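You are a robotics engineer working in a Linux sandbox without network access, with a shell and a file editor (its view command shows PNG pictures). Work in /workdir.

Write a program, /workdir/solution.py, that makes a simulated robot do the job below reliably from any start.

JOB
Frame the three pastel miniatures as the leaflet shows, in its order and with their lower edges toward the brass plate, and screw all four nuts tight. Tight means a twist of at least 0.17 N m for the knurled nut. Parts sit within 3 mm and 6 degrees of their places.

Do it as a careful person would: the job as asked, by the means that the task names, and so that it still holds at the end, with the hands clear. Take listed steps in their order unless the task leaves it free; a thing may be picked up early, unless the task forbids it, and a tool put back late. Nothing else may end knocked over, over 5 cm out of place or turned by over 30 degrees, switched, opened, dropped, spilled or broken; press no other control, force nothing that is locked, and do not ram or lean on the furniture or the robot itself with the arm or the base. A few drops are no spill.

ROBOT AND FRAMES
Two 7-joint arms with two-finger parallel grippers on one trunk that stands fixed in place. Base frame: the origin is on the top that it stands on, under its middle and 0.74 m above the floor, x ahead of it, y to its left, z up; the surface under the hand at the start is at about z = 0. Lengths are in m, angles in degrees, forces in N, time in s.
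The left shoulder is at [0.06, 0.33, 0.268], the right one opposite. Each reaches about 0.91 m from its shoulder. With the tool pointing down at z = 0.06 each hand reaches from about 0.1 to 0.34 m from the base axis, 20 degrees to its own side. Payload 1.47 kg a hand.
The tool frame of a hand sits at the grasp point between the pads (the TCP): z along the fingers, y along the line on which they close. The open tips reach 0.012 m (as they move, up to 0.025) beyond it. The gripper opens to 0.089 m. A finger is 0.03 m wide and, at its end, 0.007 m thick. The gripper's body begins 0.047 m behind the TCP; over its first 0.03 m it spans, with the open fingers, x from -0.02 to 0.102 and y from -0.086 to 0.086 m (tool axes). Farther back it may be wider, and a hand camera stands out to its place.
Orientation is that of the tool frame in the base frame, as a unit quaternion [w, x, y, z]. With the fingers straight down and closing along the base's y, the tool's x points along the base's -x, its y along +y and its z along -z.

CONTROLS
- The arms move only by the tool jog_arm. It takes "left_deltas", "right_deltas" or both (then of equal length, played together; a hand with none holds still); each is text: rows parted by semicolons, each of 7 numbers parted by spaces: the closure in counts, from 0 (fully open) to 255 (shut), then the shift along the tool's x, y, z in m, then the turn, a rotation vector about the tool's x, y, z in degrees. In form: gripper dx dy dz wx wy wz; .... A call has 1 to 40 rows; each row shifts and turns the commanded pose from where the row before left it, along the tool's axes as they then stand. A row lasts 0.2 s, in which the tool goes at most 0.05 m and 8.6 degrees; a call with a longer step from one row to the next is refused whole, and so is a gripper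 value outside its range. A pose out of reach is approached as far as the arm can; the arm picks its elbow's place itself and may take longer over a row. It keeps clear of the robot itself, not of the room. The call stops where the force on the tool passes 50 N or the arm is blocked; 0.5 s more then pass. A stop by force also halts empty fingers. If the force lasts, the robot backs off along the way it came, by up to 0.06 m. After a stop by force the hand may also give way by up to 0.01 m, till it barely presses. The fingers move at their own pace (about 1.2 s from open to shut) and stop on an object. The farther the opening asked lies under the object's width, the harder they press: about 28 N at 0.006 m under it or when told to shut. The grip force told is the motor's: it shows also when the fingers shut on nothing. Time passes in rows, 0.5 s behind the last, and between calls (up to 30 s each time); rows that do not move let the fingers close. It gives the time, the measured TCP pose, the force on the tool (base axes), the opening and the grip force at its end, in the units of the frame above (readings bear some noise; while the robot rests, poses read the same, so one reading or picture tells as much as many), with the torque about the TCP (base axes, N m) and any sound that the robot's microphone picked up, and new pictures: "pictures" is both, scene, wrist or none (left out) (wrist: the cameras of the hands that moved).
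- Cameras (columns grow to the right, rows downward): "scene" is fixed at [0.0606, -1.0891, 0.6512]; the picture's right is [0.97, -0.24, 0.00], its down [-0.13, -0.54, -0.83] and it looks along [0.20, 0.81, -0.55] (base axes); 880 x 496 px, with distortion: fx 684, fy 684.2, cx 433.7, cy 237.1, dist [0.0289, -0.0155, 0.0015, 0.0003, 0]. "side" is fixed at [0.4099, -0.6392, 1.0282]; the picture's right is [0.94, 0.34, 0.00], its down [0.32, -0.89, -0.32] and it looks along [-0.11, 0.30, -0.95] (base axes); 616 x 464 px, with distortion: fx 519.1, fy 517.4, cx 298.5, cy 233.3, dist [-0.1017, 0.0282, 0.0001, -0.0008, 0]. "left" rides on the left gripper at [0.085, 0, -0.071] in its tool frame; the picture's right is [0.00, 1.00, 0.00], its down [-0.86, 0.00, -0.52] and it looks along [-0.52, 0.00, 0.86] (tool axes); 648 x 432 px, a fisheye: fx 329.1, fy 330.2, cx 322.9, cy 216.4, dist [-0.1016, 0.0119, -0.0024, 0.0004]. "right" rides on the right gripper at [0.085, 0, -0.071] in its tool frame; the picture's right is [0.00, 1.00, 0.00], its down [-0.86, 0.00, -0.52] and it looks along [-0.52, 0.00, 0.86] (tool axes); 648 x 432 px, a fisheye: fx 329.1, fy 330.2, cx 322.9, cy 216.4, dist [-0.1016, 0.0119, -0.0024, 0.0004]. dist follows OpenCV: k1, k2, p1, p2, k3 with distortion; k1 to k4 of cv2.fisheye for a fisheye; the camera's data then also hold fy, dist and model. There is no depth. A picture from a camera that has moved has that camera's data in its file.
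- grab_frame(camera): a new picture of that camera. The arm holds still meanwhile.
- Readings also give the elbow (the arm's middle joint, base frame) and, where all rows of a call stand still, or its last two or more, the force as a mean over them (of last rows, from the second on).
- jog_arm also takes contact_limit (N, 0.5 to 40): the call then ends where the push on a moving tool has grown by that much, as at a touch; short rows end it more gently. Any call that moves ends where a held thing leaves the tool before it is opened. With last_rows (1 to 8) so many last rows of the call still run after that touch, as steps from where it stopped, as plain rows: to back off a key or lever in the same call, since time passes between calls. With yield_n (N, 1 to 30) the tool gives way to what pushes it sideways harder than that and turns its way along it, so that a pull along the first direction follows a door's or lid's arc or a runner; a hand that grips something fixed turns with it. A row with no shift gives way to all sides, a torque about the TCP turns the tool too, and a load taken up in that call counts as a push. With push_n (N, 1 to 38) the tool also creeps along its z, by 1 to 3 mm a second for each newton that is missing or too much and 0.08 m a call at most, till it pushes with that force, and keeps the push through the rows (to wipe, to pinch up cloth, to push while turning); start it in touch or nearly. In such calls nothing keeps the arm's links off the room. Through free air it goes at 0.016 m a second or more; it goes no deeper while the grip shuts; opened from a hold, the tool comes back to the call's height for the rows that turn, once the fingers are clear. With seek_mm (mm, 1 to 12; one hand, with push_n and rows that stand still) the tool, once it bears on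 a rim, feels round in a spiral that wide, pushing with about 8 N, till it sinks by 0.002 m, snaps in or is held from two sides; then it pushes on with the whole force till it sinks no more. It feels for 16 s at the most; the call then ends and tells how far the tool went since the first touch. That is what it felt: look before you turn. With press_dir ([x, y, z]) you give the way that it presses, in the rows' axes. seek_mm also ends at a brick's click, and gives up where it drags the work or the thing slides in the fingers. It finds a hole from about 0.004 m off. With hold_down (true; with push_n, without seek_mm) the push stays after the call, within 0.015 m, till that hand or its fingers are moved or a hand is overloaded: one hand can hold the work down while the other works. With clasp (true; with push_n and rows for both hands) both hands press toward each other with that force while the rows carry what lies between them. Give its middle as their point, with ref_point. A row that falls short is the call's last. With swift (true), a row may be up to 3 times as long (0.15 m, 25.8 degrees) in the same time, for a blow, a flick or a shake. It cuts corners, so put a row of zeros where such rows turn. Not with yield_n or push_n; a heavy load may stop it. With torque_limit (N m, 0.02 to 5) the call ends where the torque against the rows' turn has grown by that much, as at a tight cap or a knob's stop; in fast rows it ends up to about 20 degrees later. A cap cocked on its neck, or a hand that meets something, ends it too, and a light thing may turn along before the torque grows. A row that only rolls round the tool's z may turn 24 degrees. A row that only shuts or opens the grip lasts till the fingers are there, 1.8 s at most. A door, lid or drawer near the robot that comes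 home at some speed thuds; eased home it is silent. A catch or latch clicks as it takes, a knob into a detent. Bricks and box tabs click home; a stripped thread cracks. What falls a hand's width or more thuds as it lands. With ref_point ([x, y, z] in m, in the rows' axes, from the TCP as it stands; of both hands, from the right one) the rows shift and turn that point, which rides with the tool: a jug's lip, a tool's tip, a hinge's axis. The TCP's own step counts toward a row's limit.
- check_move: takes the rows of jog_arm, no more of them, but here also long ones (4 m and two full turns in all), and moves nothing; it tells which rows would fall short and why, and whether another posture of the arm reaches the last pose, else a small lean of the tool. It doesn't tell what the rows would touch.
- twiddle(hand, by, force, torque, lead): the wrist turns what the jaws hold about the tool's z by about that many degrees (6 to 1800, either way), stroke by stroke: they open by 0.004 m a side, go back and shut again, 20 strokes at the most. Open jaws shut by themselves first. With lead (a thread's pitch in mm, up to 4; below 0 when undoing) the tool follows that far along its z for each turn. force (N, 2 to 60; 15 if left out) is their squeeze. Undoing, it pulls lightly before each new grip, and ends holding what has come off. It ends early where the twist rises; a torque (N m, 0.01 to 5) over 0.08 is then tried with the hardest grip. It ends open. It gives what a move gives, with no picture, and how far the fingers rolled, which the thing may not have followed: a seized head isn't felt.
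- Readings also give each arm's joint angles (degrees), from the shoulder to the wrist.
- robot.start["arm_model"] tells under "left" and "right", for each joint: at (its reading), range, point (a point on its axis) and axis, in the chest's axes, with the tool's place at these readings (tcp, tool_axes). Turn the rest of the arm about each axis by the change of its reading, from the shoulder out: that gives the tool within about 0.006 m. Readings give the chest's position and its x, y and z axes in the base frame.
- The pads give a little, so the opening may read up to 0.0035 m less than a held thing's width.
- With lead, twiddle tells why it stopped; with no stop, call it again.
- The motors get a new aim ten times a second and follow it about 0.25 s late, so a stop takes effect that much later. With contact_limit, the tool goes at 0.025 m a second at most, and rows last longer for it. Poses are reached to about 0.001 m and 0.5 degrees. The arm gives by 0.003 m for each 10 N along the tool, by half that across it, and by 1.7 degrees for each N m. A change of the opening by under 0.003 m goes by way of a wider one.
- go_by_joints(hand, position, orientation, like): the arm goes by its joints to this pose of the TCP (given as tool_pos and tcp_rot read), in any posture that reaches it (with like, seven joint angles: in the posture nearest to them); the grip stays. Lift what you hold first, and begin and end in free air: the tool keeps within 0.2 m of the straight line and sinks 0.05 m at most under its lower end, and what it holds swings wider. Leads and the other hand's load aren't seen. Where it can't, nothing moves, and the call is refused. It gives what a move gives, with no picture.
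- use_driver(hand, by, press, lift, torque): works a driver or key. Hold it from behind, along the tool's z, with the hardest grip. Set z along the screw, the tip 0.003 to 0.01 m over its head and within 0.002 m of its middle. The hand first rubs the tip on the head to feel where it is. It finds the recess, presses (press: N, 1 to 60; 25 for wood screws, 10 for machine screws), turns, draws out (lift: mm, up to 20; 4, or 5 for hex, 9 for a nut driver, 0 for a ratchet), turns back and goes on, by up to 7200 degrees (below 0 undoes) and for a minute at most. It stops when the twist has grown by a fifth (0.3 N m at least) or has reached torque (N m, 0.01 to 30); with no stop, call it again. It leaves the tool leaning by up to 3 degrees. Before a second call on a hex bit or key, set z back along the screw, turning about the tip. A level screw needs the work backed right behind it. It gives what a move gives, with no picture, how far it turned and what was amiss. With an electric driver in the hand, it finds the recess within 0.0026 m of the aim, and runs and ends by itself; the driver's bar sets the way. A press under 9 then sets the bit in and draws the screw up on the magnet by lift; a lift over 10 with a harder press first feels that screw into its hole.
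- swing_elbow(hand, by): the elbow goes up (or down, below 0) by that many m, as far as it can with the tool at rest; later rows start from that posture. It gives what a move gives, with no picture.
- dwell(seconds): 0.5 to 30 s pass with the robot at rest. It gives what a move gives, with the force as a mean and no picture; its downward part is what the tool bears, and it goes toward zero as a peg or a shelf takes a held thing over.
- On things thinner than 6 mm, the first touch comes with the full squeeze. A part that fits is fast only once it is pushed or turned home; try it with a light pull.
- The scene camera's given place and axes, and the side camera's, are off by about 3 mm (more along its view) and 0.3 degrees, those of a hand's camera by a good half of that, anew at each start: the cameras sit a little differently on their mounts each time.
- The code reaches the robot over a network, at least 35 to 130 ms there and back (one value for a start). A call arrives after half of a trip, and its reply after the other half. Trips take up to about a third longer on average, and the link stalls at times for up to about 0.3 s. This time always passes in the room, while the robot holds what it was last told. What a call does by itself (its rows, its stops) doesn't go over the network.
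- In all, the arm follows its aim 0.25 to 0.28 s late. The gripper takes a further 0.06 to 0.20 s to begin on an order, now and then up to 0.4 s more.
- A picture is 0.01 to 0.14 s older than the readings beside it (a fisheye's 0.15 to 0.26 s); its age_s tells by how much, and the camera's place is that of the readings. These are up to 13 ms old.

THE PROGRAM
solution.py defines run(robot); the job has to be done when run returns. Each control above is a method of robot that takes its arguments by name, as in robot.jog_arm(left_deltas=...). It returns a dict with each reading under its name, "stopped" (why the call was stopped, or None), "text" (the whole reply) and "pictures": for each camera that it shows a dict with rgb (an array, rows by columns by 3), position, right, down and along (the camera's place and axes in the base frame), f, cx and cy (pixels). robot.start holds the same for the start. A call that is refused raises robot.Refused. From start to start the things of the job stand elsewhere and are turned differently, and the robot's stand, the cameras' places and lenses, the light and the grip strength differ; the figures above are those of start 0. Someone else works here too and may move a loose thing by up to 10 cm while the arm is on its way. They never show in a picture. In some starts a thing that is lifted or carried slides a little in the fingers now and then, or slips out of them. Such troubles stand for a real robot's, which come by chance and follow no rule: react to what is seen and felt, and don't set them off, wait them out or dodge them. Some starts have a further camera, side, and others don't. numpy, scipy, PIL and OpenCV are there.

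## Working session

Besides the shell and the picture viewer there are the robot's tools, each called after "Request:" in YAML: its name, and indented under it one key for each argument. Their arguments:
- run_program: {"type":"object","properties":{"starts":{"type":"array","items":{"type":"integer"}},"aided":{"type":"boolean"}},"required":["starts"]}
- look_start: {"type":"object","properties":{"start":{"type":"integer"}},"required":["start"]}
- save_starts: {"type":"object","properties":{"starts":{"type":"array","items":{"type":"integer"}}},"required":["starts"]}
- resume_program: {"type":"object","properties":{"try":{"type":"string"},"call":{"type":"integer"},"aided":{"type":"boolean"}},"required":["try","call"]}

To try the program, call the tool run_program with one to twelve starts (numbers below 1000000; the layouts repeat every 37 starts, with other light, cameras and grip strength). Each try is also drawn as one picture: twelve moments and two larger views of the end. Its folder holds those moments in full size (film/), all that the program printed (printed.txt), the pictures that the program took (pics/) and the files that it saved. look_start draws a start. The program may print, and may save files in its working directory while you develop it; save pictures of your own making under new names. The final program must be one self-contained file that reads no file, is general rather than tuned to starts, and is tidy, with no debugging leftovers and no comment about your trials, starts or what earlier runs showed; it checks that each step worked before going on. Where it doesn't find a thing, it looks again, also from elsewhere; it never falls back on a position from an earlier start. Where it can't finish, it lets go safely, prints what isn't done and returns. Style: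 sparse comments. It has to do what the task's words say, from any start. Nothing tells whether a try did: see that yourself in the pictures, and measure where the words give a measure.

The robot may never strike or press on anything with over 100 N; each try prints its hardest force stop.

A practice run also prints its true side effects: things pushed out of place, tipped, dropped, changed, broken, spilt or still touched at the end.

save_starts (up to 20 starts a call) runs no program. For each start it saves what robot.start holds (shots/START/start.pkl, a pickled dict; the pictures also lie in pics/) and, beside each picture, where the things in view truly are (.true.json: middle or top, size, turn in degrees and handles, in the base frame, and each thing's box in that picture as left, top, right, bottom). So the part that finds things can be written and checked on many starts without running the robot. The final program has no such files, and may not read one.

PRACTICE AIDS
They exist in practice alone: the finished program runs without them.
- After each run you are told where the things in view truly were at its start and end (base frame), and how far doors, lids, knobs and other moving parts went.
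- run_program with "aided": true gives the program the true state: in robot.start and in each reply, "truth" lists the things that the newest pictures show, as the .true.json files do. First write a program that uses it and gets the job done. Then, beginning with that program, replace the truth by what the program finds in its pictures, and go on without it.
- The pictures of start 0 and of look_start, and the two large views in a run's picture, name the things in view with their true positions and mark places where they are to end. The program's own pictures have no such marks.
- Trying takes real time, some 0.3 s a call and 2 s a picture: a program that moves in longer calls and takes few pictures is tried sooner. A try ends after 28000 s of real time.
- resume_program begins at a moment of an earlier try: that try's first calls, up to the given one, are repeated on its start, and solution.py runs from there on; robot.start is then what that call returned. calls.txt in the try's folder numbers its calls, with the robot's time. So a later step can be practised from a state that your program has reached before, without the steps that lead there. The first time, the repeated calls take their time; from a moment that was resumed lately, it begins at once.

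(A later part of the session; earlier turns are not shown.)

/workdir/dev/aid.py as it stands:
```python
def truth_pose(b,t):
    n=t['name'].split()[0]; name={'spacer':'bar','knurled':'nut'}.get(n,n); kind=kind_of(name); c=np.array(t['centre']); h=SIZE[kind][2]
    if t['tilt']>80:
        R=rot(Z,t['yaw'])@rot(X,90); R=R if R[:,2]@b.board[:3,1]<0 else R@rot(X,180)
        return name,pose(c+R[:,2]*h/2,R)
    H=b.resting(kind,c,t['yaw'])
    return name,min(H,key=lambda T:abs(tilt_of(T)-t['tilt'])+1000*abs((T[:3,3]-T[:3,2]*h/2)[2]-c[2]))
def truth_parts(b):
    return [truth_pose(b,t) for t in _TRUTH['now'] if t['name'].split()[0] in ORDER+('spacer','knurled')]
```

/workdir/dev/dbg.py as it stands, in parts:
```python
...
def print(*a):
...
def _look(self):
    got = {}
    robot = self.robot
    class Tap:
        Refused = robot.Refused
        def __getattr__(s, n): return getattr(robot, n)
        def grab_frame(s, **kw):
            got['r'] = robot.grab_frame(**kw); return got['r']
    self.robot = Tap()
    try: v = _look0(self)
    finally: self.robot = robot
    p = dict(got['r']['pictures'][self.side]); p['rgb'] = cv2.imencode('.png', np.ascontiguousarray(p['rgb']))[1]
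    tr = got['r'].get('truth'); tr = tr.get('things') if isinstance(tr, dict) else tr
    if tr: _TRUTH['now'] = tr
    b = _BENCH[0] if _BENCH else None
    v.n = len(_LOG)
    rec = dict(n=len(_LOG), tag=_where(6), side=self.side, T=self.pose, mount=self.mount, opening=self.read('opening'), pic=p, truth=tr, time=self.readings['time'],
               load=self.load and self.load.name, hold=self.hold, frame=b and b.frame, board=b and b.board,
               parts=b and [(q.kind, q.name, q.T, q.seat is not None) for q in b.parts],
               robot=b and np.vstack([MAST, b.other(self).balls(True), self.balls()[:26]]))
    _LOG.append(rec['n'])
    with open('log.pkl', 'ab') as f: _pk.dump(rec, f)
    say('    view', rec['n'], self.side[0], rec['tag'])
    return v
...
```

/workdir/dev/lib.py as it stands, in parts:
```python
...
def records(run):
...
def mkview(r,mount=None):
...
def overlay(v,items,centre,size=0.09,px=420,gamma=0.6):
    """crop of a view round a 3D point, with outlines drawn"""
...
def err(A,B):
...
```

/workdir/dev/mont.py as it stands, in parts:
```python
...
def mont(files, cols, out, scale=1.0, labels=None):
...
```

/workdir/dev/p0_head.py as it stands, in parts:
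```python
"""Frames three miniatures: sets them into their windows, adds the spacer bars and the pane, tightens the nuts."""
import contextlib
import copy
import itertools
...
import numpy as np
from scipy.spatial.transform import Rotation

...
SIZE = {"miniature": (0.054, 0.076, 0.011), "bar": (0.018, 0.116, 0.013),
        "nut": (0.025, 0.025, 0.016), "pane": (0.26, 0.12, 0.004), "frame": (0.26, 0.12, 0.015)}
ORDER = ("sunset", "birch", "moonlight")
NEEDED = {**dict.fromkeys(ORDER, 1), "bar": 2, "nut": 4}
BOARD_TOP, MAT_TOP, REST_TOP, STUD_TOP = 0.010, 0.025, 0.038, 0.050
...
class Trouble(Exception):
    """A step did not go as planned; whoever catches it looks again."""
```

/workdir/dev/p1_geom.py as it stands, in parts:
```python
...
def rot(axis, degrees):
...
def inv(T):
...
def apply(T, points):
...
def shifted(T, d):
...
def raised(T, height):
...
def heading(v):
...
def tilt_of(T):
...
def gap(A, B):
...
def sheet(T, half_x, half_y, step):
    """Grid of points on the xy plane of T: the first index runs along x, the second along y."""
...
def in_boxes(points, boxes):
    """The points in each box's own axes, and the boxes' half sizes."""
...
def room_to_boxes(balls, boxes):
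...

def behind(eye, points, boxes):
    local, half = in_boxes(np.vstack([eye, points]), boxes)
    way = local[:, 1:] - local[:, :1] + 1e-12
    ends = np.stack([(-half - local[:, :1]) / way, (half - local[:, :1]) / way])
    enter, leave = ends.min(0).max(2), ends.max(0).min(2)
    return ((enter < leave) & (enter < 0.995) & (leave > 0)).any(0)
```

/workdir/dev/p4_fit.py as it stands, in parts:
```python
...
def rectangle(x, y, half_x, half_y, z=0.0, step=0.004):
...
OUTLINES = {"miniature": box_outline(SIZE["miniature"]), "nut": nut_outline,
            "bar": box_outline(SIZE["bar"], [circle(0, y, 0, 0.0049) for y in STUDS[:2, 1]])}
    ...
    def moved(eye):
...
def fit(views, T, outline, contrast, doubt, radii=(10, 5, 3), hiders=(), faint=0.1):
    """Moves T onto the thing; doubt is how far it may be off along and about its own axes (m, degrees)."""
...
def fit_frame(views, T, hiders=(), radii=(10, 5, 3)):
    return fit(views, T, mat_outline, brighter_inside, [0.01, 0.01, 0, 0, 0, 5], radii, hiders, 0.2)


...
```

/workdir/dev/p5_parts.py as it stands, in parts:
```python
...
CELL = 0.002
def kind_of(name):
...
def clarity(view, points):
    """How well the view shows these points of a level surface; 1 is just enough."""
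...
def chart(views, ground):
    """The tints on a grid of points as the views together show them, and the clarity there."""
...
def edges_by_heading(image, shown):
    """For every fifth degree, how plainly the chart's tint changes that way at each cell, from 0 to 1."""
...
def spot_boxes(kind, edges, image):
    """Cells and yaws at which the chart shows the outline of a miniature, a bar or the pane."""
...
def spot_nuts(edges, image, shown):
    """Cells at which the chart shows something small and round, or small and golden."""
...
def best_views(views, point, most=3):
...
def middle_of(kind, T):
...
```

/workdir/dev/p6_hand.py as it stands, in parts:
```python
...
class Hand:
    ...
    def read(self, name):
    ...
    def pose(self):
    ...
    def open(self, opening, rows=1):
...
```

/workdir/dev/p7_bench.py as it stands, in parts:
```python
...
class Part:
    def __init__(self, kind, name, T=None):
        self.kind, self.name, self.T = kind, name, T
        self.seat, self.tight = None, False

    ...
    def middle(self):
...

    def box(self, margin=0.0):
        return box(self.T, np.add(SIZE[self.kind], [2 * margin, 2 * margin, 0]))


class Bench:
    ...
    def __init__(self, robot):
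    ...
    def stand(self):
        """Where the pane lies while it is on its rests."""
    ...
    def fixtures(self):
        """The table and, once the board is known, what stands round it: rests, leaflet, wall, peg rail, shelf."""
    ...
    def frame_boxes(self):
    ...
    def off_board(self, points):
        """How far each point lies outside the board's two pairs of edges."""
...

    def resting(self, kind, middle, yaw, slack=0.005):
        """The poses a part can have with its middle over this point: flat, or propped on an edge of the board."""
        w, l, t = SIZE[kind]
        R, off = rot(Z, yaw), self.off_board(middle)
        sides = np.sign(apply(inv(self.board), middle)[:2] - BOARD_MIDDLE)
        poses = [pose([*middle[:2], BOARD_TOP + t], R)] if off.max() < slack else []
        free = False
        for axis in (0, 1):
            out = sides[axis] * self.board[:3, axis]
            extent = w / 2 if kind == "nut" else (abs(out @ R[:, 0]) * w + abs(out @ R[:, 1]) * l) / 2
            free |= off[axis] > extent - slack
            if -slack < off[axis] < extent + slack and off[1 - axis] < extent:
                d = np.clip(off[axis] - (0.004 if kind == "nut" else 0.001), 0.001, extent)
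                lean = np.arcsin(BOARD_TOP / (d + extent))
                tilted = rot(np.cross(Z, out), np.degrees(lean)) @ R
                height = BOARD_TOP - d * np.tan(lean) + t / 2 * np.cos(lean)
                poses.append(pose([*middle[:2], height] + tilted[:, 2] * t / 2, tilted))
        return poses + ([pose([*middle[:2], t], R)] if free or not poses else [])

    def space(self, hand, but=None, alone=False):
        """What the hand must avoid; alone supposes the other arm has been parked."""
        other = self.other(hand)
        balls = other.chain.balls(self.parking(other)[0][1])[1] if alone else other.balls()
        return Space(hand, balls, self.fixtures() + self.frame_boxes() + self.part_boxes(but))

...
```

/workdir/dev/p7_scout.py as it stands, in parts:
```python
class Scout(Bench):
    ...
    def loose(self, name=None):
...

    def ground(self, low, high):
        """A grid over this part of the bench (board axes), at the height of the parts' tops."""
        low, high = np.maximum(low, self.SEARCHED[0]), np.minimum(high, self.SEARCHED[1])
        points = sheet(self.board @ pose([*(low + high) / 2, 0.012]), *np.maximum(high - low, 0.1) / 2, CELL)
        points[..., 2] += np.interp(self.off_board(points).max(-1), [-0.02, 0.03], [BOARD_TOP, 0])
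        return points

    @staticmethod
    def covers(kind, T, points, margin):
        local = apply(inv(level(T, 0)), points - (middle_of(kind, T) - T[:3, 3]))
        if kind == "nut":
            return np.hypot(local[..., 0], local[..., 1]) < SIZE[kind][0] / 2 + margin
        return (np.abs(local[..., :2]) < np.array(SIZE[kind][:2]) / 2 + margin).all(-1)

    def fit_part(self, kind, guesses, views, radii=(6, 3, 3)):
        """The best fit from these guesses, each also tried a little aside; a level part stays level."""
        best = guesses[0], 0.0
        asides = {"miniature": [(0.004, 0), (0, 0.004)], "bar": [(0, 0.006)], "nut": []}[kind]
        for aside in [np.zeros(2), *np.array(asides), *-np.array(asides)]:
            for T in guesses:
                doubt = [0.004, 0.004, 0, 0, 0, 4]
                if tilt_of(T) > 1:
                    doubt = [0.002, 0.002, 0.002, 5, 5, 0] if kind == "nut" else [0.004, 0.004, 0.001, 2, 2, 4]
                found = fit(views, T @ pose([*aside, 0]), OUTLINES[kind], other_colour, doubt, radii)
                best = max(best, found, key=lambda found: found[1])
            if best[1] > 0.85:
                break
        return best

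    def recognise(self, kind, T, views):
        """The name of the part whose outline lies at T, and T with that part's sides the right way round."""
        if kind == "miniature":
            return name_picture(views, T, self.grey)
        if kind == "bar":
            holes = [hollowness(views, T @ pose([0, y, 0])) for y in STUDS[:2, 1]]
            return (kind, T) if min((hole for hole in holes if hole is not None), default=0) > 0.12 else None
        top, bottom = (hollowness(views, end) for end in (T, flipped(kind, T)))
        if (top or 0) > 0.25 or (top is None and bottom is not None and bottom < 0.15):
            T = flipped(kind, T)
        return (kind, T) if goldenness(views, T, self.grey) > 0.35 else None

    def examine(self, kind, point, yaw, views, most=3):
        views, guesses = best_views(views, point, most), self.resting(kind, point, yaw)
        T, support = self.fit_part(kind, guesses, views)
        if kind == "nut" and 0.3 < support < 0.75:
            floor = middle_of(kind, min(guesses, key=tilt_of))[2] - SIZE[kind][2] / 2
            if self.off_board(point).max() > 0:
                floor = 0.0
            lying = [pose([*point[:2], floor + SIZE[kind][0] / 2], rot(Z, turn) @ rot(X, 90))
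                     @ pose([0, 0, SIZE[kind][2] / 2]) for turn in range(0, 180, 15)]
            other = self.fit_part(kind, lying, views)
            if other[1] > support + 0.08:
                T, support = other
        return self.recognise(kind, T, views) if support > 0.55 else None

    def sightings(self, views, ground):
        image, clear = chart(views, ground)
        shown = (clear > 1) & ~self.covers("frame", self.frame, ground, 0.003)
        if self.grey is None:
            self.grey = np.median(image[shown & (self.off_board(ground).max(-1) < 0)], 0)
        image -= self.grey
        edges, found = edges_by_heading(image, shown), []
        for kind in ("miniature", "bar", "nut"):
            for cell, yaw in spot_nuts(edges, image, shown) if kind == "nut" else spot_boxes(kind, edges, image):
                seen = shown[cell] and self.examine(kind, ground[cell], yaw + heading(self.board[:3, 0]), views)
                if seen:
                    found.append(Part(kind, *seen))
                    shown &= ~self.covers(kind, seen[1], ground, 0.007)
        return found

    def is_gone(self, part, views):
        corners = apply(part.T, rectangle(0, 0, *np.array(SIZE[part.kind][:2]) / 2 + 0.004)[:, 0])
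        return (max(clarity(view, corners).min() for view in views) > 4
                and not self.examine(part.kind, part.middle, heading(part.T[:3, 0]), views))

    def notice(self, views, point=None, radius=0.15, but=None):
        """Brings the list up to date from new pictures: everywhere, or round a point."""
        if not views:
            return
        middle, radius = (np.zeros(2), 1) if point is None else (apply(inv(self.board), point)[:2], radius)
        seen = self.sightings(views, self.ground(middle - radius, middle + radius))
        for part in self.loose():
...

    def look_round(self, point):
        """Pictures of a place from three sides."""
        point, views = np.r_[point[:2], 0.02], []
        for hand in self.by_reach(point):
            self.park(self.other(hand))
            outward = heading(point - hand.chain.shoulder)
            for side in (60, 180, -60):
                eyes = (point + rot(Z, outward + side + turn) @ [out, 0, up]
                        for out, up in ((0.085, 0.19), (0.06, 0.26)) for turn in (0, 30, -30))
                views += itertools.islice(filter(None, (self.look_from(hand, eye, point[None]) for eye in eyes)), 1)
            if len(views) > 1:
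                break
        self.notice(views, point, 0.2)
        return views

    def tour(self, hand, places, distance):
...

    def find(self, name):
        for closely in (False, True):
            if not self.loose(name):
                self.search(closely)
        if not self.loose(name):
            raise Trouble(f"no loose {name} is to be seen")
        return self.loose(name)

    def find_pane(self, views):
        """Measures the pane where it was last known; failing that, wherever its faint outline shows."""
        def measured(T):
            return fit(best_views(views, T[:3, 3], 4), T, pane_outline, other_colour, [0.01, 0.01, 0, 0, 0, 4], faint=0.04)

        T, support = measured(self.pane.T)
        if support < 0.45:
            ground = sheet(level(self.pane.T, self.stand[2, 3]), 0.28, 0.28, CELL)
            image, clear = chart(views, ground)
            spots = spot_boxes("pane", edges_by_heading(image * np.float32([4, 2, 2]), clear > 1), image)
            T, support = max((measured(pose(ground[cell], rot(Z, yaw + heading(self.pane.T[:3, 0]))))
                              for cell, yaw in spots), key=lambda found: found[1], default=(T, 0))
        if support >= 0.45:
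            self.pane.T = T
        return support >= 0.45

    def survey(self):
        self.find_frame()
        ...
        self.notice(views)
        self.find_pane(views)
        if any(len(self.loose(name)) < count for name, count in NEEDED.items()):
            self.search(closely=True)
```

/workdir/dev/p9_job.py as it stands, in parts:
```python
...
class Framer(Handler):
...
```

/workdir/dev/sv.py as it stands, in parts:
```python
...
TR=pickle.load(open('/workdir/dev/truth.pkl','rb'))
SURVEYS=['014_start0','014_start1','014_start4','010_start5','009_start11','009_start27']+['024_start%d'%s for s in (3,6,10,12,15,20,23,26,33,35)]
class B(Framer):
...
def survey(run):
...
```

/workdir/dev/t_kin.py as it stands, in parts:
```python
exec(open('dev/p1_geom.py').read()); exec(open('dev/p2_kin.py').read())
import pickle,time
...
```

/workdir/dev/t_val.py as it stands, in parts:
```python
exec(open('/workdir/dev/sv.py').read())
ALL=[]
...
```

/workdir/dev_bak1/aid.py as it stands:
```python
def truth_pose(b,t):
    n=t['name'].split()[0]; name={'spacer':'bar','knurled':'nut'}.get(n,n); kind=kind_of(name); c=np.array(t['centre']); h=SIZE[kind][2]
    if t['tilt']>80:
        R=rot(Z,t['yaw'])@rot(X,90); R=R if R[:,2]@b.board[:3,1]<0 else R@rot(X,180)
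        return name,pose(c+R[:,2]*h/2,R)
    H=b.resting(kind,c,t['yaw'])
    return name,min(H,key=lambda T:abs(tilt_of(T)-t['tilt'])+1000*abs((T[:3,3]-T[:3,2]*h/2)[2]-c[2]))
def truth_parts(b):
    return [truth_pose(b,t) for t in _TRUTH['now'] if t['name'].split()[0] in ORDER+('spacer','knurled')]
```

View /workdir/v/a.png

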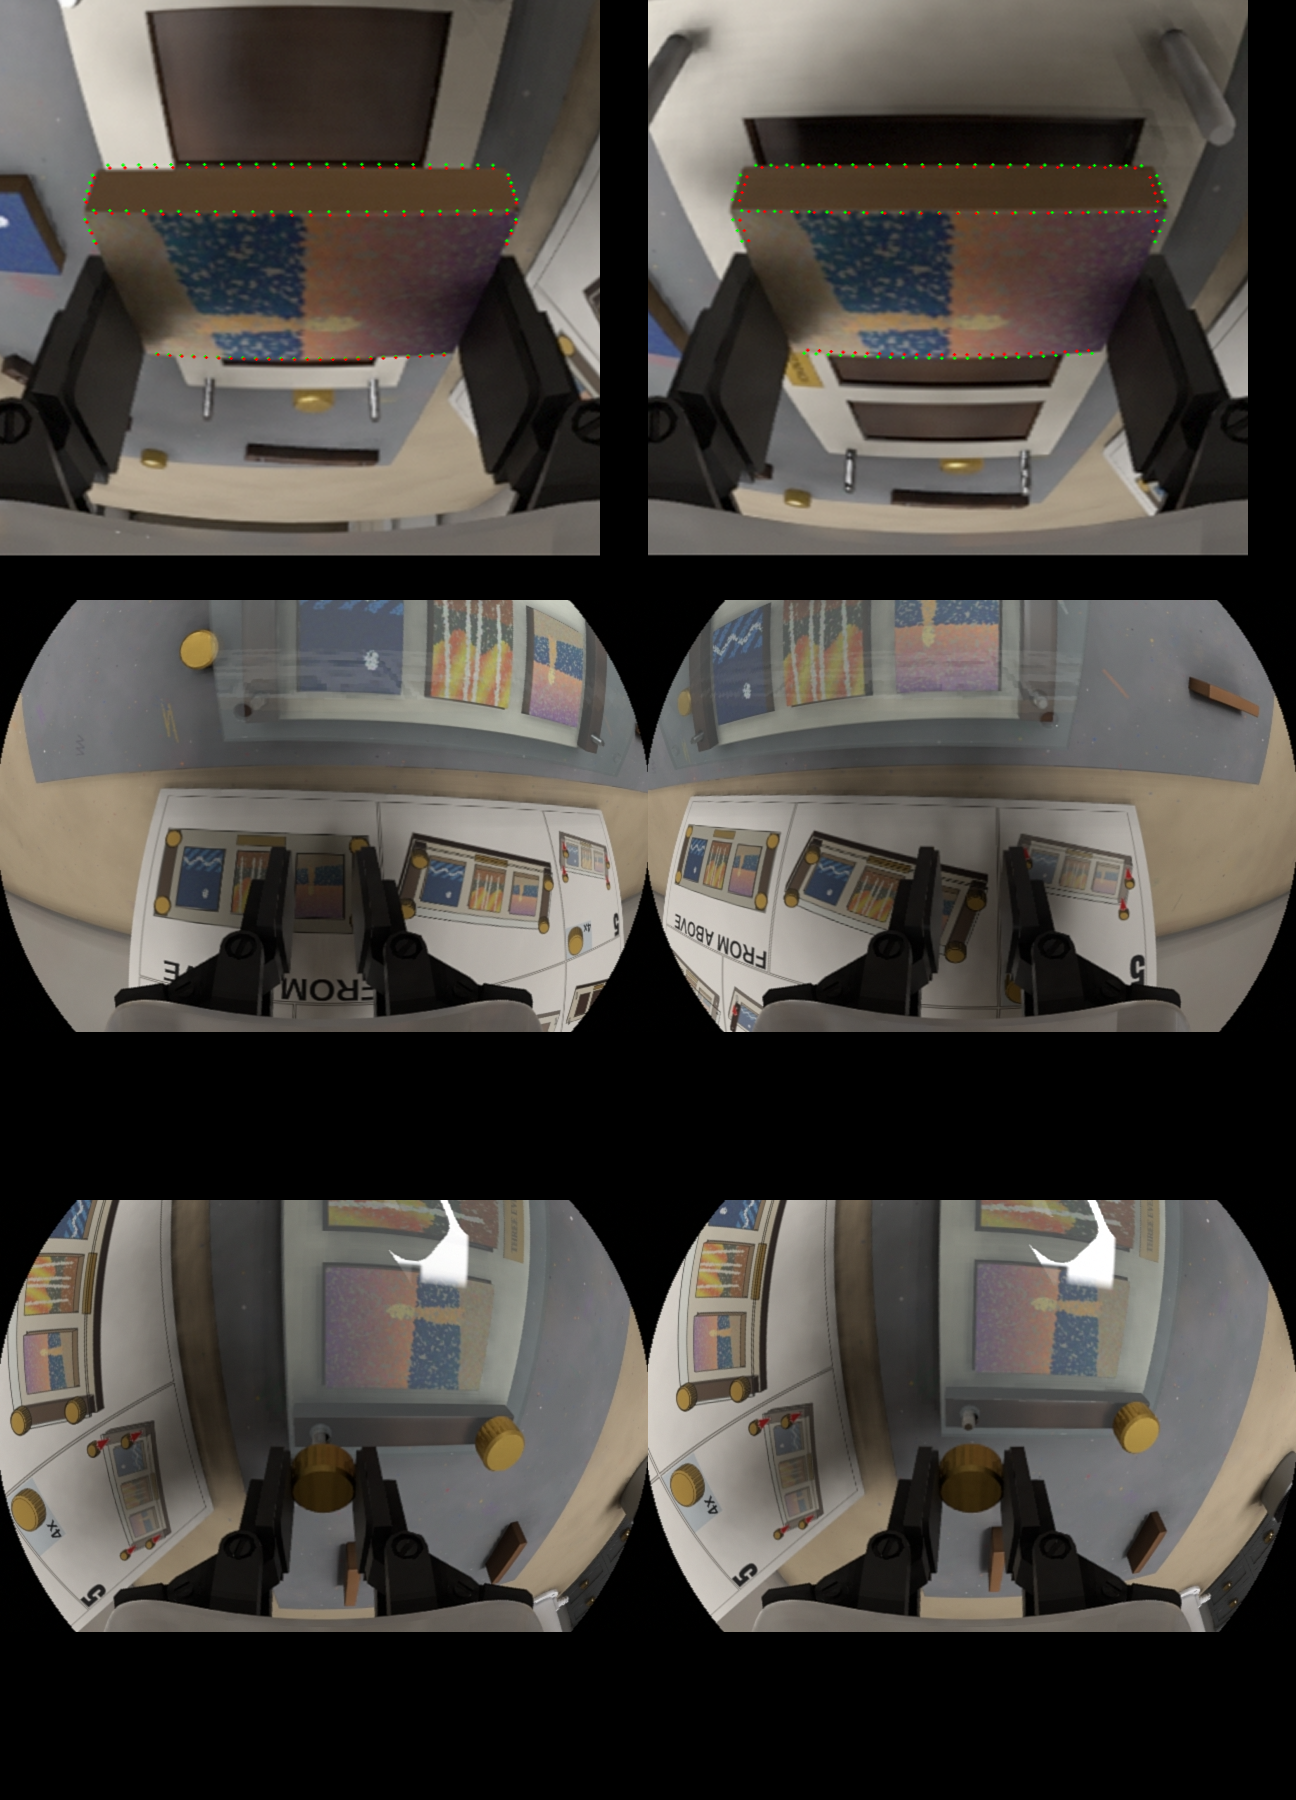

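```bash
cd /workdir; cat > dev/t_g.py <<'E'
from lib import *
R=records('025_start0')
def bench(r):
    b=Framer.__new__(Framer); b.frame,b.board=r['frame'],r['board']; b.parts=[]; b.hands=[]; b.leaflet=None
    for k,n,T,s in r['parts']:
        p=Part(k,n,T); p.seat=inv(b.frame)@T if s else None; b.parts.append(p)
    b.pane=[p for p in b.parts if p.kind=='pane'][0]
    return b
if __name__=='__main__':
  for r in R:
    if 'line_up' in r['tag'] or 'watch' in r['tag']:
        b=bench(r); v=mkview(r)
        hiders=[p.box(0.001) for p in b.parts if p.T is not None and p.kind!='pane']+b.frame_boxes()[1:]
        if r['load'] and r['load']!='pane': hiders.append(box(raised(r['T']@r['hold'],0.001),np.add(SIZE[kind_of(r['load'])],0.002)))
        out=[]
        t=[t for t in r['truth'] if 'frame' in t['name']]
        for c,f in ((brighter_inside,0.2),(brighter_inside,0.1),(brighter_inside,0.06)):
            T,s=fit([v],b.frame,mat_outline,c,[0.01,0.01,0,0,0,5],(6,3,3),hiders,f)
            T2,s2=fit([v],b.frame@pose([0.015,0.015,0]),mat_outline,c,[0.01,0.01,0,0,0,5],(6,3,3),hiders,f)
            out.append('%.2f %s wrong %.2f'%(s,err(T,b.frame)[[0,1,5]].round(1),s2))
        print(r['n'],r['load'],' | '.join(out))
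E
cd dev; python3 t_g.py
```

```text
18 sunset 0.98 [ 0.4  0.  -0.1] wrong 0.48 | 0.98 [ 0.4  0.  -0.1] wrong 0.03 | 0.98 [ 0.4  0.  -0.1] wrong 0.03
19 sunset 0.80 [-0.1 -0.2  0.1] wrong 0.34 | 0.80 [-0.1 -0.2  0.1] wrong 0.35 | 0.80 [-0.1 -0.2  0.1] wrong 0.08
24 birch 0.98 [ 0.7 -0.6  0. ] wrong 0.05 | 0.98 [ 0.7 -0.6  0. ] wrong 0.16 | 0.98 [ 0.7 -0.6  0. ] wrong 0.19
25 birch 0.76 [ 0.1 -0.1  0.1] wrong 0.02 | 0.76 [ 0.1 -0.1  0.1] wrong 0.12 | 0.76 [ 0.1 -0.1  0.1] wrong 0.18
31 moonlight 0.94 [-0.1  0.2  0. ] wrong 0.06 | 0.94 [-0.1  0.2  0. ] wrong 0.16 | 0.94 [-0.1  0.2  0. ] wrong 0.20
32 moonlight 0.82 [-0.3 -0.5  0. ] wrong 0.01 | 0.82 [-0.3 -0.5  0. ] wrong 0.08 | 0.82 [-0.3 -0.5  0. ] wrong 0.20
37 bar 0.92 [ 0.9 -0.6 -0.2] wrong 0.15 | 0.93 [ 1.  -0.6 -0.2] wrong 0.17 | 0.93 [ 1.  -0.6 -0.2] wrong 0.19
38 bar 0.93 [-0.4  0.4  0.1] wrong 0.04 | 0.94 [-0.4  0.4  0.1] wrong 0.19 | 0.94 [-0.4  0.4  0.1] wrong 0.15
43 bar 0.99 [-1.  -0.   0.2] wrong 0.09 | 0.99 [-1.  -0.   0.2] wrong 0.13 | 0.99 [-1.  -0.   0.2] wrong 0.16
44 bar 0.97 [-0.2 -0.2  0. ] wrong 0.08 | 0.98 [-0.2 -0.2  0. ] wrong 0.19 | 0.98 [-0.2 -0.2  0. ] wrong 0.21
49 None 0.96 [-1.5 -0.1  0.1] wrong 0.05 | 0.99 [-1.5 -0.1  0.1] wrong 0.19 | 1.00 [-1.5 -0.1  0.1] wrong 0.27
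50 None 0.99 [-0.2  0.   0.1] wrong 0.07 | 0.99 [-0.2  0.   0.1] wrong 0.20 | 1.00 [-0.2  0.   0.1] wrong 0.25
51 None 0.99 [ 0.2  0.1 -0. ] wrong 0.01 | 0.99 [ 0.2  0.1 -0. ] wrong 0.10 | 1.00 [ 0.2  0.1 -0. ] wrong 0.14
52 None 0.98 [-1.  -0.3 -0. ] wrong 0.02 | 1.00 [-1.  -0.3 -0. ] wrong 0.12 | 1.00 [-1.  -0.3 -0. ] wrong 0.19
56 nut 0.74 [ 0.3 -0.1 -0.1] wrong 0.00 | 0.94 [ 0.3 -0.1 -0.1] wrong 0.02 | 0.98 [ 0.3 -0.1 -0.1] wrong 0.12
57 nut 0.69 [-0.2  0.3  0. ] wrong 0.00 | 0.94 [-0.4  0.2 -0. ] wrong 0.02 | 0.98 [-0.3  0.2 -0.1] wrong 0.03
61 nut 0.84 [-1.2 -1.1  0.1] wrong 0.15 | 0.86 [-1.2 -1.1  0.1] wrong 0.21 | 0.86 [-1.2 -1.1  0.1] wrong 0.22
62 nut 1.00 [ 0.3 -0.1  0.2] wrong 0.09 | 1.00 [ 0.3 -0.1  0.2] wrong 0.16 | 1.00 [ 0.3 -0.1  0.2] wrong 0.17
66 nut 0.90 [ 0.3 -0.5 -0.4] wrong 0.14 | 0.96 [ 0.3 -0.6 -0.4] wrong 0.18 | 0.97 [ 0.3 -0.6 -0.4] wrong 0.18
67 nut 0.99 [ 0.1  0.2 -0.1] wrong 0.20 | 1.00 [ 0.1  0.2 -0.1] wrong 0.21 | 1.00 [ 0.1  0.2 -0.1] wrong 0.22
75 nut 0.71 [ 0.3 -2.8 -1.1] wrong 0.01 | 0.90 [ 0.3 -2.7 -1.1] wrong 0.16 | 0.92 [ 0.3 -2.7 -1. ] wrong 0.22
76 nut 0.53 [-0.4 -0.8 -0.3] wrong 0.02 | 0.76 [-0.3 -0.6 -0. ] wrong 0.09 | 0.77 [-0.3 -0.6 -0. ] wrong 0.11
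84 nut 0.67 [-0.2 -0.4 -0.1] wrong 0.00 | 0.81 [-0.2 -0.4  0. ] wrong 0.05 | 0.86 [-0.2 -0.3  0.1] wrong 0.25
85 nut 0.64 [-0.1 -0.2 -0.1] wrong 0.02 | 0.78 [-0.1 -0.1  0.1] wrong 0.10 | 0.79 [-0.1 -0.1  0.1] wrong 0.26
```

```bash
cd /workdir; cp -r dev dev_bak2; cat dev/t_val.py dev/sv.py; python3 - <<'E'
import re
def sub(f,a,b):
    s=open(f).read(); assert s.count(a)==1,(f,a,s.count(a)); open(f,'w').write(s.replace(a,b))
d='/workdir/dev/'
sub(d+'p0_head.py','import contextlib\n','import collections\nimport contextlib\n')
sub(d+'p0_head.py','from scipy.spatial.transform','from scipy.spatial import ConvexHull\nfrom scipy.spatial.transform')
s=open(d+'p1_geom.py').read()
i=s.index('def behind(')
s=s[:i]+'''def crossings(start, way, half):
    """Where rays enter and leave boxes, in lengths of the way."""
    ends = np.stack([(-half - start) / (way + 1e-12), (half - start) / (way + 1e-12)])
    return ends.min(0).max(2), ends.max(0).min(2)


def behind(eye, points, boxes):
    local, half = in_boxes(np.vstack([eye, points]), boxes)
    enter, leave = crossings(local[:, :1], local[:, 1:] - local[:, :1], half)
    return ((enter < leave) & (enter < 0.995) & (leave > 0)).any(0)


def heights(points, boxes):
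    """The height of the topmost box at each point."""
    local, half = in_boxes(np.vstack([0 * Z, Z, points * [1, 1, 0]]), boxes)
    enter, leave = crossings(local[:, 2:], local[:, 1:2] - local[:, :1], half)
    return np.where(enter < leave, leave, 0).max(0)


def settled(foot, middle, half_height, boxes):
    """The pose of a body's middle once its foot, points about the origin, has come to rest on the boxes."""
    up = Z
    for _ in range(2):
        under = middle - half_height * up
        points = under + foot - np.outer(foot @ up, up)
        points[:, 2] = heights(points, boxes)
        planes = ConvexHull(np.vstack([points, middle - Z])).equations
        planes = planes[planes[:, 2] > 0.5]
        tops = -(planes[:, :2] @ middle[:2] + planes[:, 3]) / planes[:, 2]
        up = planes[tops.argmin(), :3]
    lean = rot(np.cross(Z, up), np.degrees(np.arccos(min(up[2], 1))))
    return pose([*middle[:2], tops.min() + half_height / up[2]], lean)
'''
open(d+'p1_geom.py','w').write(s)
sub(d+'p4_fit.py','''[0.01, 0.01, 0, 0, 0, 5], radii, hiders, 0.2)''','''[0.01, 0.01, 0, 0, 0, 5], radii, hiders, 0.08)''')
E
```

```text
exec(open('/workdir/dev/sv.py').read())
ALL=[]
for run in sys.argv[1:] or SURVEYS:
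    b,V,tr=survey(run); t0=time.time(); DEBUG.clear()
    F=b.sightings(V,b.ground(*b.SEARCHED)); o=[]
    for n,T0 in tr:
        k=kind_of(n); c=[p for p in F if p.name==n and np.linalg.norm(middle_of(k,p.T)-middle_of(k,T0))<0.012]
        if not c: o.append(n+' MISS'); continue
        p=c[0]; F.remove(p); d=1000*np.linalg.norm(middle_of(k,p.T)-middle_of(k,T0)); a=np.degrees(np.arccos(min(1,p.T[:3,2]@T0[:3,2]))) if k=='nut' else gap(p.T,T0)[1]
        if k=='bar': a=min(a,180-a)
        if d>2 or a>4: o.append('%s d%.1f a%.0f'%(n,d,a))
    print(run[9:],'%.1fs'%(time.time()-t0),o,'FALSE',[(p.name,p.T[:3,3]) for p in F])
    G=[]
    for x in DEBUG:
        if isinstance(x,tuple) and x[0] in SIZE: G.append([run,x[0],min(np.linalg.norm((middle_of(x[0],T)-x[1])[:2]) for n,T in tr if kind_of(n)==x[0])<0.012])
        else: G[-1].append(x)
    ALL+=[g for g in G if len(g)>4]
r2=lambda x:[r2(y) for y in x] if isinstance(x,(list,tuple)) else round(float(x),2) if isinstance(x,(float,np.floating)) else x
M=[g for g in ALL if g[1]=='miniature' and len(g)>5]
for n in ORDER: print(n,'best',np.percentile([g[4][0][0] for g in M if g[2] and g[4][0][1]==n],[0,50,100]),'2nd',np.percentile([g[4][1][0] for g in M if g[2] and g[4][0][1]==n],[0,50]))
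print('false minis',[r2(g[3:5]) for g in M if not g[2]])
print('bar',np.sort([min(g[4]) for g in ALL if g[1]=='bar' and g[2] and g[4]])[:6],'false',np.sort([min(g[4]) for g in ALL if g[1]=='bar' and not g[2] and g[4]])[-5:])
Nn=[g for g in ALL if g[1]=='nut']
print('sides',[(g[2],r2(g[3][1:])) for g in Nn if g[3][0]=='side' and max(g[3][1:])>0.5])
Nn=[g for g in Nn if isinstance(g[-1],list)]
print('gold',np.sort([g[-1][2] for g in Nn if g[2]])[:6],'false',np.sort([g[-1][2] for g in Nn if not g[2]])[-5:],'top',np.sort([g[-1][0] for g in Nn if g[2] and g[-1][0] is not None])[-5:],'bottom',[r2(g[-1][1]) for g in Nn if g[2] and g[-1][1] is not None])
exec(open('/workdir/dev/lib.py').read())
TR=pickle.load(open('/workdir/dev/truth.pkl','rb'))
SURVEYS=['014_start0','014_start1','014_start4','010_start5','009_start11','009_start27']+['024_start%d'%s for s in (3,6,10,12,15,20,23,26,33,35)]
class B(Framer):
    def __init__(s,r):
        s.board=r['board']; s.frame=r['frame']; s.leaflet=None; s.parts=[]; s.hands=[]; s.grey=None
def survey(run):
    R=records(run); R=R[:[i for i,r in enumerate(R+[{'tag':'take'}]) if 'take' in r['tag']][0]]
    b=B(R[-1]); mounts={r['side']:r['mount'] for r in R}; V=[mkview(r,mounts[r['side']]) for r in R]
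    for v,r in zip(V,R): v.side=r['side']
    tr=[truth_pose(b,t) for t in TR[int(run.split('start')[1])%37] if t['name'].split()[0] in ORDER+('spacer','knurled')]
    return b,V,tr
```

```bash
cd /workdir; python3 - <<'E'
def sub(f,a,b):
    s=open(f).read(); assert s.count(a)==1,(f,a,s.count(a)); open(f,'w').write(s.replace(a,b))
def cut(f,a,b,new):
    s=open(f).read(); i=s.index(a); j=s.index(b,i) if b else len(s); open(f,'w').write(s[:i]+new+s[j:])
d='/workdir/dev/'
sub(d+'p1_geom.py','''        planes = ConvexHull(''','''        if np.ptp(points[:, 2]) < 1e-4:
            return pose([*middle[:2], points[0, 2] + half_height])
        planes = ConvexHull(''')
cut(d+'p7_bench.py','    def resting(','    def space(','''    def resting(self, kind, middle, yaw, on_side=False):
        """The poses a part can lie in with its middle over this point: flat, propped up, or on top of things."""
        (w, l, t), R = SIZE[kind], rot(Z, yaw)
        span = (t, 0.004 if kind == "nut" else l) if on_side else (w, l)
        foot = sheet(pose(R=R), *np.array(span) / 2, min(span) / 8).reshape(-1, 3)
        foot = foot[np.linalg.norm(foot, axis=1) < (1.01 * w / 2 if kind == "nut" else 1)]
        others = [p.box() for p in self.parts if p.T is not None and (p.kind != "pane" or middle[2] > 0.024)
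                  and (p.kind != kind or np.linalg.norm((p.middle - middle)[:2]) > 0.015)]
        bare, poses = self.fixtures()[:2], []
        near = [b for b in self.fixtures()[2:4] + self.frame_boxes() + others
                if room_to_boxes(np.array([[*middle, l / 2 + w / 4]]), [b]) < 0.02]
        for boxes in [bare, bare + near][:1 + bool(near)]:
            for aside in 0.004 * np.vstack([0 * Z, self.board[:3, :2].T, -self.board[:3, :2].T]):
                T = shifted(settled(foot, middle + aside, (w if on_side else t) / 2, boxes), -aside)
                T = T @ pose(R=R @ rot(Y, 90 * on_side)) @ pose([0, 0, t / 2])
                if all(distance > 0.003 or angle > 0.08 / l * 5 for distance, angle in (gap(T, P) for P in poses)):
                    poses.append(T)
        return poses

''')
E
cat > dev/t_val.py <<'E'
exec(open('/workdir/dev/sv.py').read())
for run in sys.argv[1:] or SURVEYS:
    b,V,tr=survey(run); t0=time.time()
    b.notice(V); F=b.loose(); o=[]
    for n,T0 in tr:
        k=kind_of(n); c=[p for p in F if p.name==n and np.linalg.norm(middle_of(k,p.T)-middle_of(k,T0))<0.012]
        if not c: o.append(n+' MISS'); continue
        p=c[0]; F.remove(p); d=1000*np.linalg.norm(middle_of(k,p.T)-middle_of(k,T0)); a=np.degrees(np.arccos(min(1,p.T[:3,2]@T0[:3,2]))) if k=='nut' else gap(p.T,T0)[1]
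        if k=='bar': a=min(a,180-a)
        if d>1.5 or a>3: o.append('%s d%.1f a%.0f t%.0f'%(n,d,a,tilt_of(T0)))
    print(run[9:],'%.1fs'%(time.time()-t0),o,'FALSE',[(p.name,p.T[:3,3]) for p in F])
E
cd dev; python3 - <<'E'
exec(open('/workdir/dev/sv.py').read())
for run in SURVEYS[2:12]:
    R=records(run); b=B(R[12])
    for t in TR[int(run.split('start')[1])%37]:
        n=t['name'].split()[0]
        if n in ORDER+('spacer','knurled') and t['tilt']>1:
            k=kind_of({'spacer':'bar','knurled':'nut'}.get(n,n)); t0=time.time(); H=b.resting(k,np.array(t['centre']),t['yaw'],t['tilt']>80)
            print(run,k,t['tilt'],t['centre'][2],[(round(tilt_of(T)),round(middle_of(k,T)[2]*1000,1)) for T in H],'%.0fms'%(1000*(time.time()-t0)))
E
```

```text
014_start4 nut 34 0.012 [(30, np.float64(12.7)), (0, np.float64(8.0))] 7ms
010_start5 miniature 7 0.011 [(7, np.float64(11.4))] 11ms
009_start11 nut 90 0.012 [(90, np.float64(12.5))] 4ms
009_start27 miniature 14 0.015 [(14, np.float64(14.4))] 9ms
009_start27 nut 30 0.012 [(0, np.float64(8.0)), (32, np.float64(13.8))] 4ms
009_start27 nut 90 0.012 [(90, np.float64(12.5))] 4ms
024_start3 miniature 12 0.014 [(12, np.float64(14.0))] 8ms
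024_start6 miniature 17 0.013 [(15, np.float64(12.0))] 8ms
024_start6 nut 36 0.012 [(34, np.float64(13.5)), (0, np.float64(8.0))] 7ms
024_start10 miniature 10 0.014 [(10, np.float64(13.4))] 8ms
024_start10 nut 40 0.013 [(32, np.float64(13.8)), (0, np.float64(8.0))] 7ms
024_start12 miniature 9 0.011 [(12, np.float64(11.1))] 9ms
024_start12 nut 42 0.013 [(33, np.float64(13.9))] 7ms
024_start15 miniature 7 0.011 [(7, np.float64(11.3))] 8ms
024_start15 miniature 7 0.011 [(6, np.float64(10.7))] 8ms
024_start15 nut 42 0.013 [(35, np.float64(13.5)), (52, np.float64(17.4)), (0, np.float64(8.0))] 6ms
024_start20 miniature 16 0.013 [(15, np.float64(12.9))] 9ms
024_start20 nut 34 0.012 [(31, np.float64(12.9)), (0, np.float64(8.0))] 9ms
```

```bash
cd /workdir; cat > dev/ed.py <<'E'
d='/workdir/dev/'
def sub(f,a,b):
    s=open(d+f).read(); assert s.count(a)==1,(f,a,s.count(a)); open(d+f,'w').write(s.replace(a,b))
def cut(f,a,b,new):
    s=open(d+f).read(); assert s.count(a)==1,(f,a,s.count(a)); i=s.index(a); j=s.index(b,i+1) if b else len(s); open(d+f,'w').write(s[:i]+new+s[j:])
E
cd dev; python3 - <<'E'
from ed import *
sub('p7_bench.py','''        span = (t, 0.004 if kind == "nut" else l) if on_side else (w, l)
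        foot = sheet(pose(R=R), *np.array(span) / 2, min(span) / 8).reshape(-1, 3)
        foot = foot[np.linalg.norm(foot, axis=1) < (1.01 * w / 2 if kind == "nut" else 1)]
''','''        span = (t, 0.004 if kind == "nut" else l) if on_side else (w, l)
        foot = sheet(pose(R=R), *np.array(span) / 2, min(span) / 12).reshape(-1, 3)
        foot = foot[np.linalg.norm(foot, axis=1) < (0.0115 if kind == "nut" else l)]
''')
sub('p7_bench.py','angle > 0.08 / l * 5','angle > 0.3 / l')
sub('p7_bench.py','''    def __init__(self, kind, name, T=None):
        self.kind, self.name, self.T = kind, name, T
''','''    def __init__(self, kind, name, T=None, support=1.0):
        self.kind, self.name, self.T, self.support = kind, name, T, support
''')
sub('p7_bench.py','''    def box(self, margin=0.0):''','''    def is_near(self, other, distance):
        return other.T is not None and np.linalg.norm((other.middle - self.middle)[:2]) < distance

    def box(self, margin=0.0):''')
cut('p7_scout.py','    def fit_part(','    def recognise(','''    @staticmethod
    def fit_part(kind, guesses, views, radii=(6, 3, 3)):
        """The best fit from these guesses, each also tried a little aside; a part flat on the bench stays so."""
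        best = guesses[0], 0.0
        asides = {"miniature": [(0.004, 0), (0, 0.004)], "bar": [(0, 0.006)], "nut": []}[kind]
        for aside in [np.zeros(2), *np.array(asides), *-np.array(asides)]:
            for T in guesses:
                doubt = [0.004, 0.004, 0, 0, 0, 4]
                if tilt_of(T) > 1 or T[2, 3] > BOARD_TOP + SIZE[kind][2] + 0.002:
                    doubt = [0.002, 0.002, 0.002, 5, 5, 0] if kind == "nut" else [0.004, 0.004, 0.0015, 3, 3, 4]
                found = fit(views, T @ pose([*aside, 0]), OUTLINES[kind], other_colour, doubt, radii)
                best = max(best, found, key=lambda found: found[1])
            if best[1] > 0.85:
                break
        return best

''')
cut('p7_scout.py','    def examine(','    def look_round(','''    def examine(self, kind, point, yaw, views, most=3):
        """The part of this kind that lies at the point, if there is one."""
        views = best_views(views, point, most)
        T, support = self.fit_part(kind, self.resting(kind, point, yaw), views)
        if kind == "nut" and 0.3 < support < 0.75:
            lying = [T for turn in range(0, 180, 15) for T in self.resting(kind, point, turn, on_side=True)
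                     if tilt_of(T) == 90]
            other = self.fit_part(kind, lying or [T], views)
            if other[1] > support + 0.08:
                T, support = other
        named = support > 0.55 and self.recognise(kind, T, views)
        return Part(kind, *named, support) if named else None

    def sightings(self, views, ground, kinds, shown):
        image, clear = chart(views, ground)
        shown = shown & (clear > 1)
        if self.grey is None:
            self.grey = np.median(image[shown & (self.off_board(ground).max(-1) < 0)], 0)
        image -= self.grey
        edges, found = edges_by_heading(image, shown), []
        for kind in kinds:
            for cell, yaw in spot_nuts(edges, image, shown) if kind == "nut" else spot_boxes(kind, edges, image):
                part = shown[cell] and self.examine(kind, ground[cell], yaw + heading(self.board[:3, 0]), views)
                if part and not any(part.is_near(p, 0.004) for p in self.parts if p.seat is not None and p.name == part.name):
                    found.append(part)
                    shown &= ~self.covers(kind, part.T, ground, 0.007)
        return found

    def is_gone(self, part, views):
        corners = apply(part.T, rectangle(0, 0, *np.array(SIZE[part.kind][:2]) / 2 + 0.004)[:, 0])
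        return (max(clarity(view, corners).min() for view in views) > 4
                and not self.examine(part.kind, part.middle, heading(part.T[:3, 0]), views))

    def notice(self, views, point=None, radius=0.15, but=None):
        """Brings the list up to date from new pictures: everywhere, or round a point."""
        if not views:
            return
        ground = self.ground(point, radius)
        seen = self.sightings(views, ground, OUTLINES, ~self.covers("frame", self.frame, ground, 0.003))
        for part in self.loose():
            same = [p for p in seen if p.name == part.name and (part.is_near(p, 0.015) or part.kind == "miniature")]
            seen = [p for p in seen if p not in same]
            if part is but:
                continue
            if same:
                part.T = same[0].T
            elif self.is_gone(part, views):
                self.parts.remove(part)
        self.parts += seen

    def missing(self):
        return [name for name, count in NEEDED.items() if sum(p.name == name for p in self.parts) < count]

    def notice_perched(self, views, point):
        """Looks for the missing parts on top of the frame, the pane and the other parts round a point."""
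        ground = self.ground(point, 0.15)
        for name in self.missing() if views else ():
            known = [p for p in self.parts if p.name == name]
            seen = [part for z in np.arange(0.028, 0.065, 0.008)
                    for part in self.sightings(views, ground * [1, 1, 0] + z * Z, [kind_of(name)], True)
                    if part.name == name and not any(part.is_near(p, 0.012) for p in known)]
            self.parts += sorted(seen, key=lambda part: part.support)[-1:]

    def locate(self, part, fresh, earlier=()):
        """Measures a part anew; the fresh pictures must show it by themselves, in case it has just been moved."""
        kind, before = part.kind, part.T
        T, support = self.fit_part(kind, [before], fresh, (10, 5, 3))
        first = Part(kind, part.name, T)
        for views in (fresh + list(earlier), fresh) if support > 0.55 else ():
            seen = self.examine(kind, first.middle, heading(T[:3, 0]), views, 6)
            if seen and seen.name == part.name and seen.is_near(first, 0.003):
                part.T = seen.T @ pose(R=rot(Z, heading(seen.T[:3, :3].T @ before[:3, 0]) * (kind == "nut")))
                return
        raise Trouble(f"the {part.name} is not where it was seen")

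''')
cut('p7_scout.py','    def ground(','    @staticmethod\n    def covers','''    def ground(self, point, radius):
        """A grid at the height of the parts' tops: round a point, or over the whole bench."""
        low, high = np.array(self.SEARCHED)
        if point is not None:
            middle = apply(inv(self.board), point)[:2]
            low, high = np.maximum(low, middle - radius), np.minimum(high, middle + radius)
        points = sheet(self.board @ pose([*(low + high) / 2, 0.012]), *np.maximum(high - low, 0.1) / 2, CELL)
        points[..., 2] += np.interp(self.off_board(points).max(-1), [-0.02, 0.03], [BOARD_TOP, 0])
        return points

''')
sub('p7_scout.py','''        self.notice(views, point, 0.2)
        return views''','''        self.notice(views, point, 0.2)
        self.notice_perched(views, point)
        return views''')
cut('p7_scout.py','    def find(','    def find_pane(','''    def find(self, name):
        """A loose part of this name; if none is known, the bench, the frame and the pane are searched for it."""
        for search in (lambda: self.search(closely=False), lambda: self.look_round(self.frame[:3, 3]),
                       lambda: self.search(closely=True), lambda: self.look_round(self.stand[:3, 3])):
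            if not self.loose(name):
                search()
        if not self.loose(name):
            raise Trouble(f"no loose {name} is to be seen")
        return self.loose(name)[0]

''')
sub('p7_scout.py','''        if any(len(self.loose(name)) < count for name, count in NEEDED.items()):''','''        if self.missing():''')
E
python3 t_val.py
```

```text
0 4.8s [] FALSE []
1 4.0s [] FALSE []
4 4.1s ['nut d1.7 a4 t30'] FALSE []
5 3.9s [] FALSE []
11 3.5s ['nut d1.1 a4 t90'] FALSE []
27 3.6s ['nut d1.1 a4 t36', 'nut d1.4 a11 t90'] FALSE []
3 3.6s [] FALSE []
6 3.9s ['nut d1.4 a7 t36'] FALSE []
10 3.8s ['nut d0.5 a5 t36'] FALSE []
12 4.0s [] FALSE []
15 3.9s ['nut d0.3 a5 t38'] FALSE []
20 3.6s ['nut d0.5 a6 t30'] FALSE []
23 5.1s ['nut d0.7 a6 t30'] FALSE []
26 4.6s [] FALSE []
33 4.6s [] FALSE []
35 3.4s [] FALSE []
```

```bash
cd /workdir/dev; python3 - <<'E'
from ed import *
sub('p7_scout.py','if tilt_of(T) == 90]','if abs(tilt_of(T) - 90) < 1]')
s=open(d+'lib.py').read()
s+='''def bench(r):
    b=Framer.__new__(Framer); b.frame,b.board=r['frame'],r['board']; b.parts=[]; b.hands=[]; b.leaflet=None; b.grey=r.get('grey')
    for k,n,T,s in r['parts']:
        p=Part(k,n,T); p.seat=inv(b.frame)@T if s else None; b.parts.append(p)
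    b.pane=[p for p in b.parts if p.kind=='pane'][0]
    return b
def vs_truth(p,r):
    c=[t for t in r['truth'] or [] if kind_of({'spacer':'bar','knurled':'nut','acrylic':'pane'}.get(t['name'].split()[0],t['name'].split()[0]))==p.kind]
    if not c: return '?'
    m=p.middle; t=min(c,key=lambda t:np.linalg.norm(m-t['centre'])); return '%s s%.2f off %s yaw %.0f/%.0f tilt %.0f/%d'%(p.name,p.support,(1000*(m-t['centre'])).round(1),heading(p.T[:3,0]),t['yaw'],tilt_of(p.T),t['tilt'])
'''
open(d+'lib.py','w').write(s)
sub('dbg.py',"frame=b and b.frame,","frame=b and b.frame, grey=b and b.grey,")
E
python3 - <<'E'
from lib import *
R=records('025_start5'); b=bench(R[20]); b.parts=[p for p in b.parts if p.name!='sunset']
V=[mkview(R[i]) for i in (18,19,20)]; pt=np.array([0.5021,-0.1739,0.02]); t0=time.time()
b.notice(V,pt,0.2); print(b.missing(),time.time()-t0); b.notice_perched(V,pt); print(b.missing(),time.time()-t0, vs_truth(b.parts[-1],R[19]))
E
```

```text
['sunset'] 0.6816282272338867
[] 6.398788213729858 sunset s0.85 off [-0.  -0.5 -0.1] yaw -38/-38 tilt 0/0
```

```bash
cd /workdir/dev; python3 - <<'E'
from lib import *
R=records('025_start0')
I=[r['n'] for r in R if 'check_seats' in r['tag']]; print(I)
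b=bench(R[27])
for idx in ([26],[27,28],[26,27,28]):
  V=[mkview(R[i]) for i in idx]
  for p in b.parts:
    if p.seat is not None:
        hiders=[q.box() for q in b.parts if q.T is not None and q is not p and q.kind!='pane']+b.frame_boxes()[1:]
        T,s=fit(V,p.T,OUTLINES[p.kind],other_colour,[0.003,0.003,0.002,3,3,3],(8,4,3),hiders)
        c=np.array([[x,y,0] for x in (-.027,.027) for y in (-.038,.038)])
        print(idx,p.name,round(s,2),err(T,p.T).round(1),(1000*(apply(inv(p.T)@T,c)-c))[:,2].round(1))
E
```

```text
[20, 26, 27, 33, 39, 45]
[26] birch 0.92 [ 0.4 -0.3 -0.2 -0.3 -0.3 -0.1] [-0.1 -0.5  0.2 -0.3]
[26] sunset 0.76 [ 1.7  0.5  0.2 -1.3  3.4  0.2] [ 2.7  1.  -0.5 -2.2]
[27, 28] birch 0.82 [ 0.6 -0.6 -0.8 -1.7  0.4  0.3] [ 0.5 -1.8  0.2 -2.1]
[27, 28] sunset 0.66 [-0.   0.5  0.1 -1.8  1.   0.7] [ 1.8 -0.7  0.8 -1.7]
[26, 27, 28] birch 0.85 [ 0.5 -0.5 -0.6 -0.4 -0.2 -0. ] [-0.4 -1.  -0.2 -0.7]
[26, 27, 28] sunset 0.63 [ 1.2  0.6  1.5 -1.2 -0.9  0.4] [1.9 0.2 2.7 1. ]
```

```bash
cd /workdir/dev; python3 - <<'E'
from lib import *
R=records('025_start0'); ims=[]
b=bench(R[27])
for i in (20,26,27):
    v=mkview(R[i]); 
    for n in ('sunset','birch'):
        p=[p for p in b.parts if p.name==n][0]
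        ims.append(overlay(v,[(p.T,OUTLINES['miniature'],(0,255,0))] if i>20 or n=='sunset' else [],p.T[:3,3],0.1,430,0.8))
mont(ims[::2]+ims[1::2],3,'/workdir/v/a.png')
E
```

```text
(no output)
```

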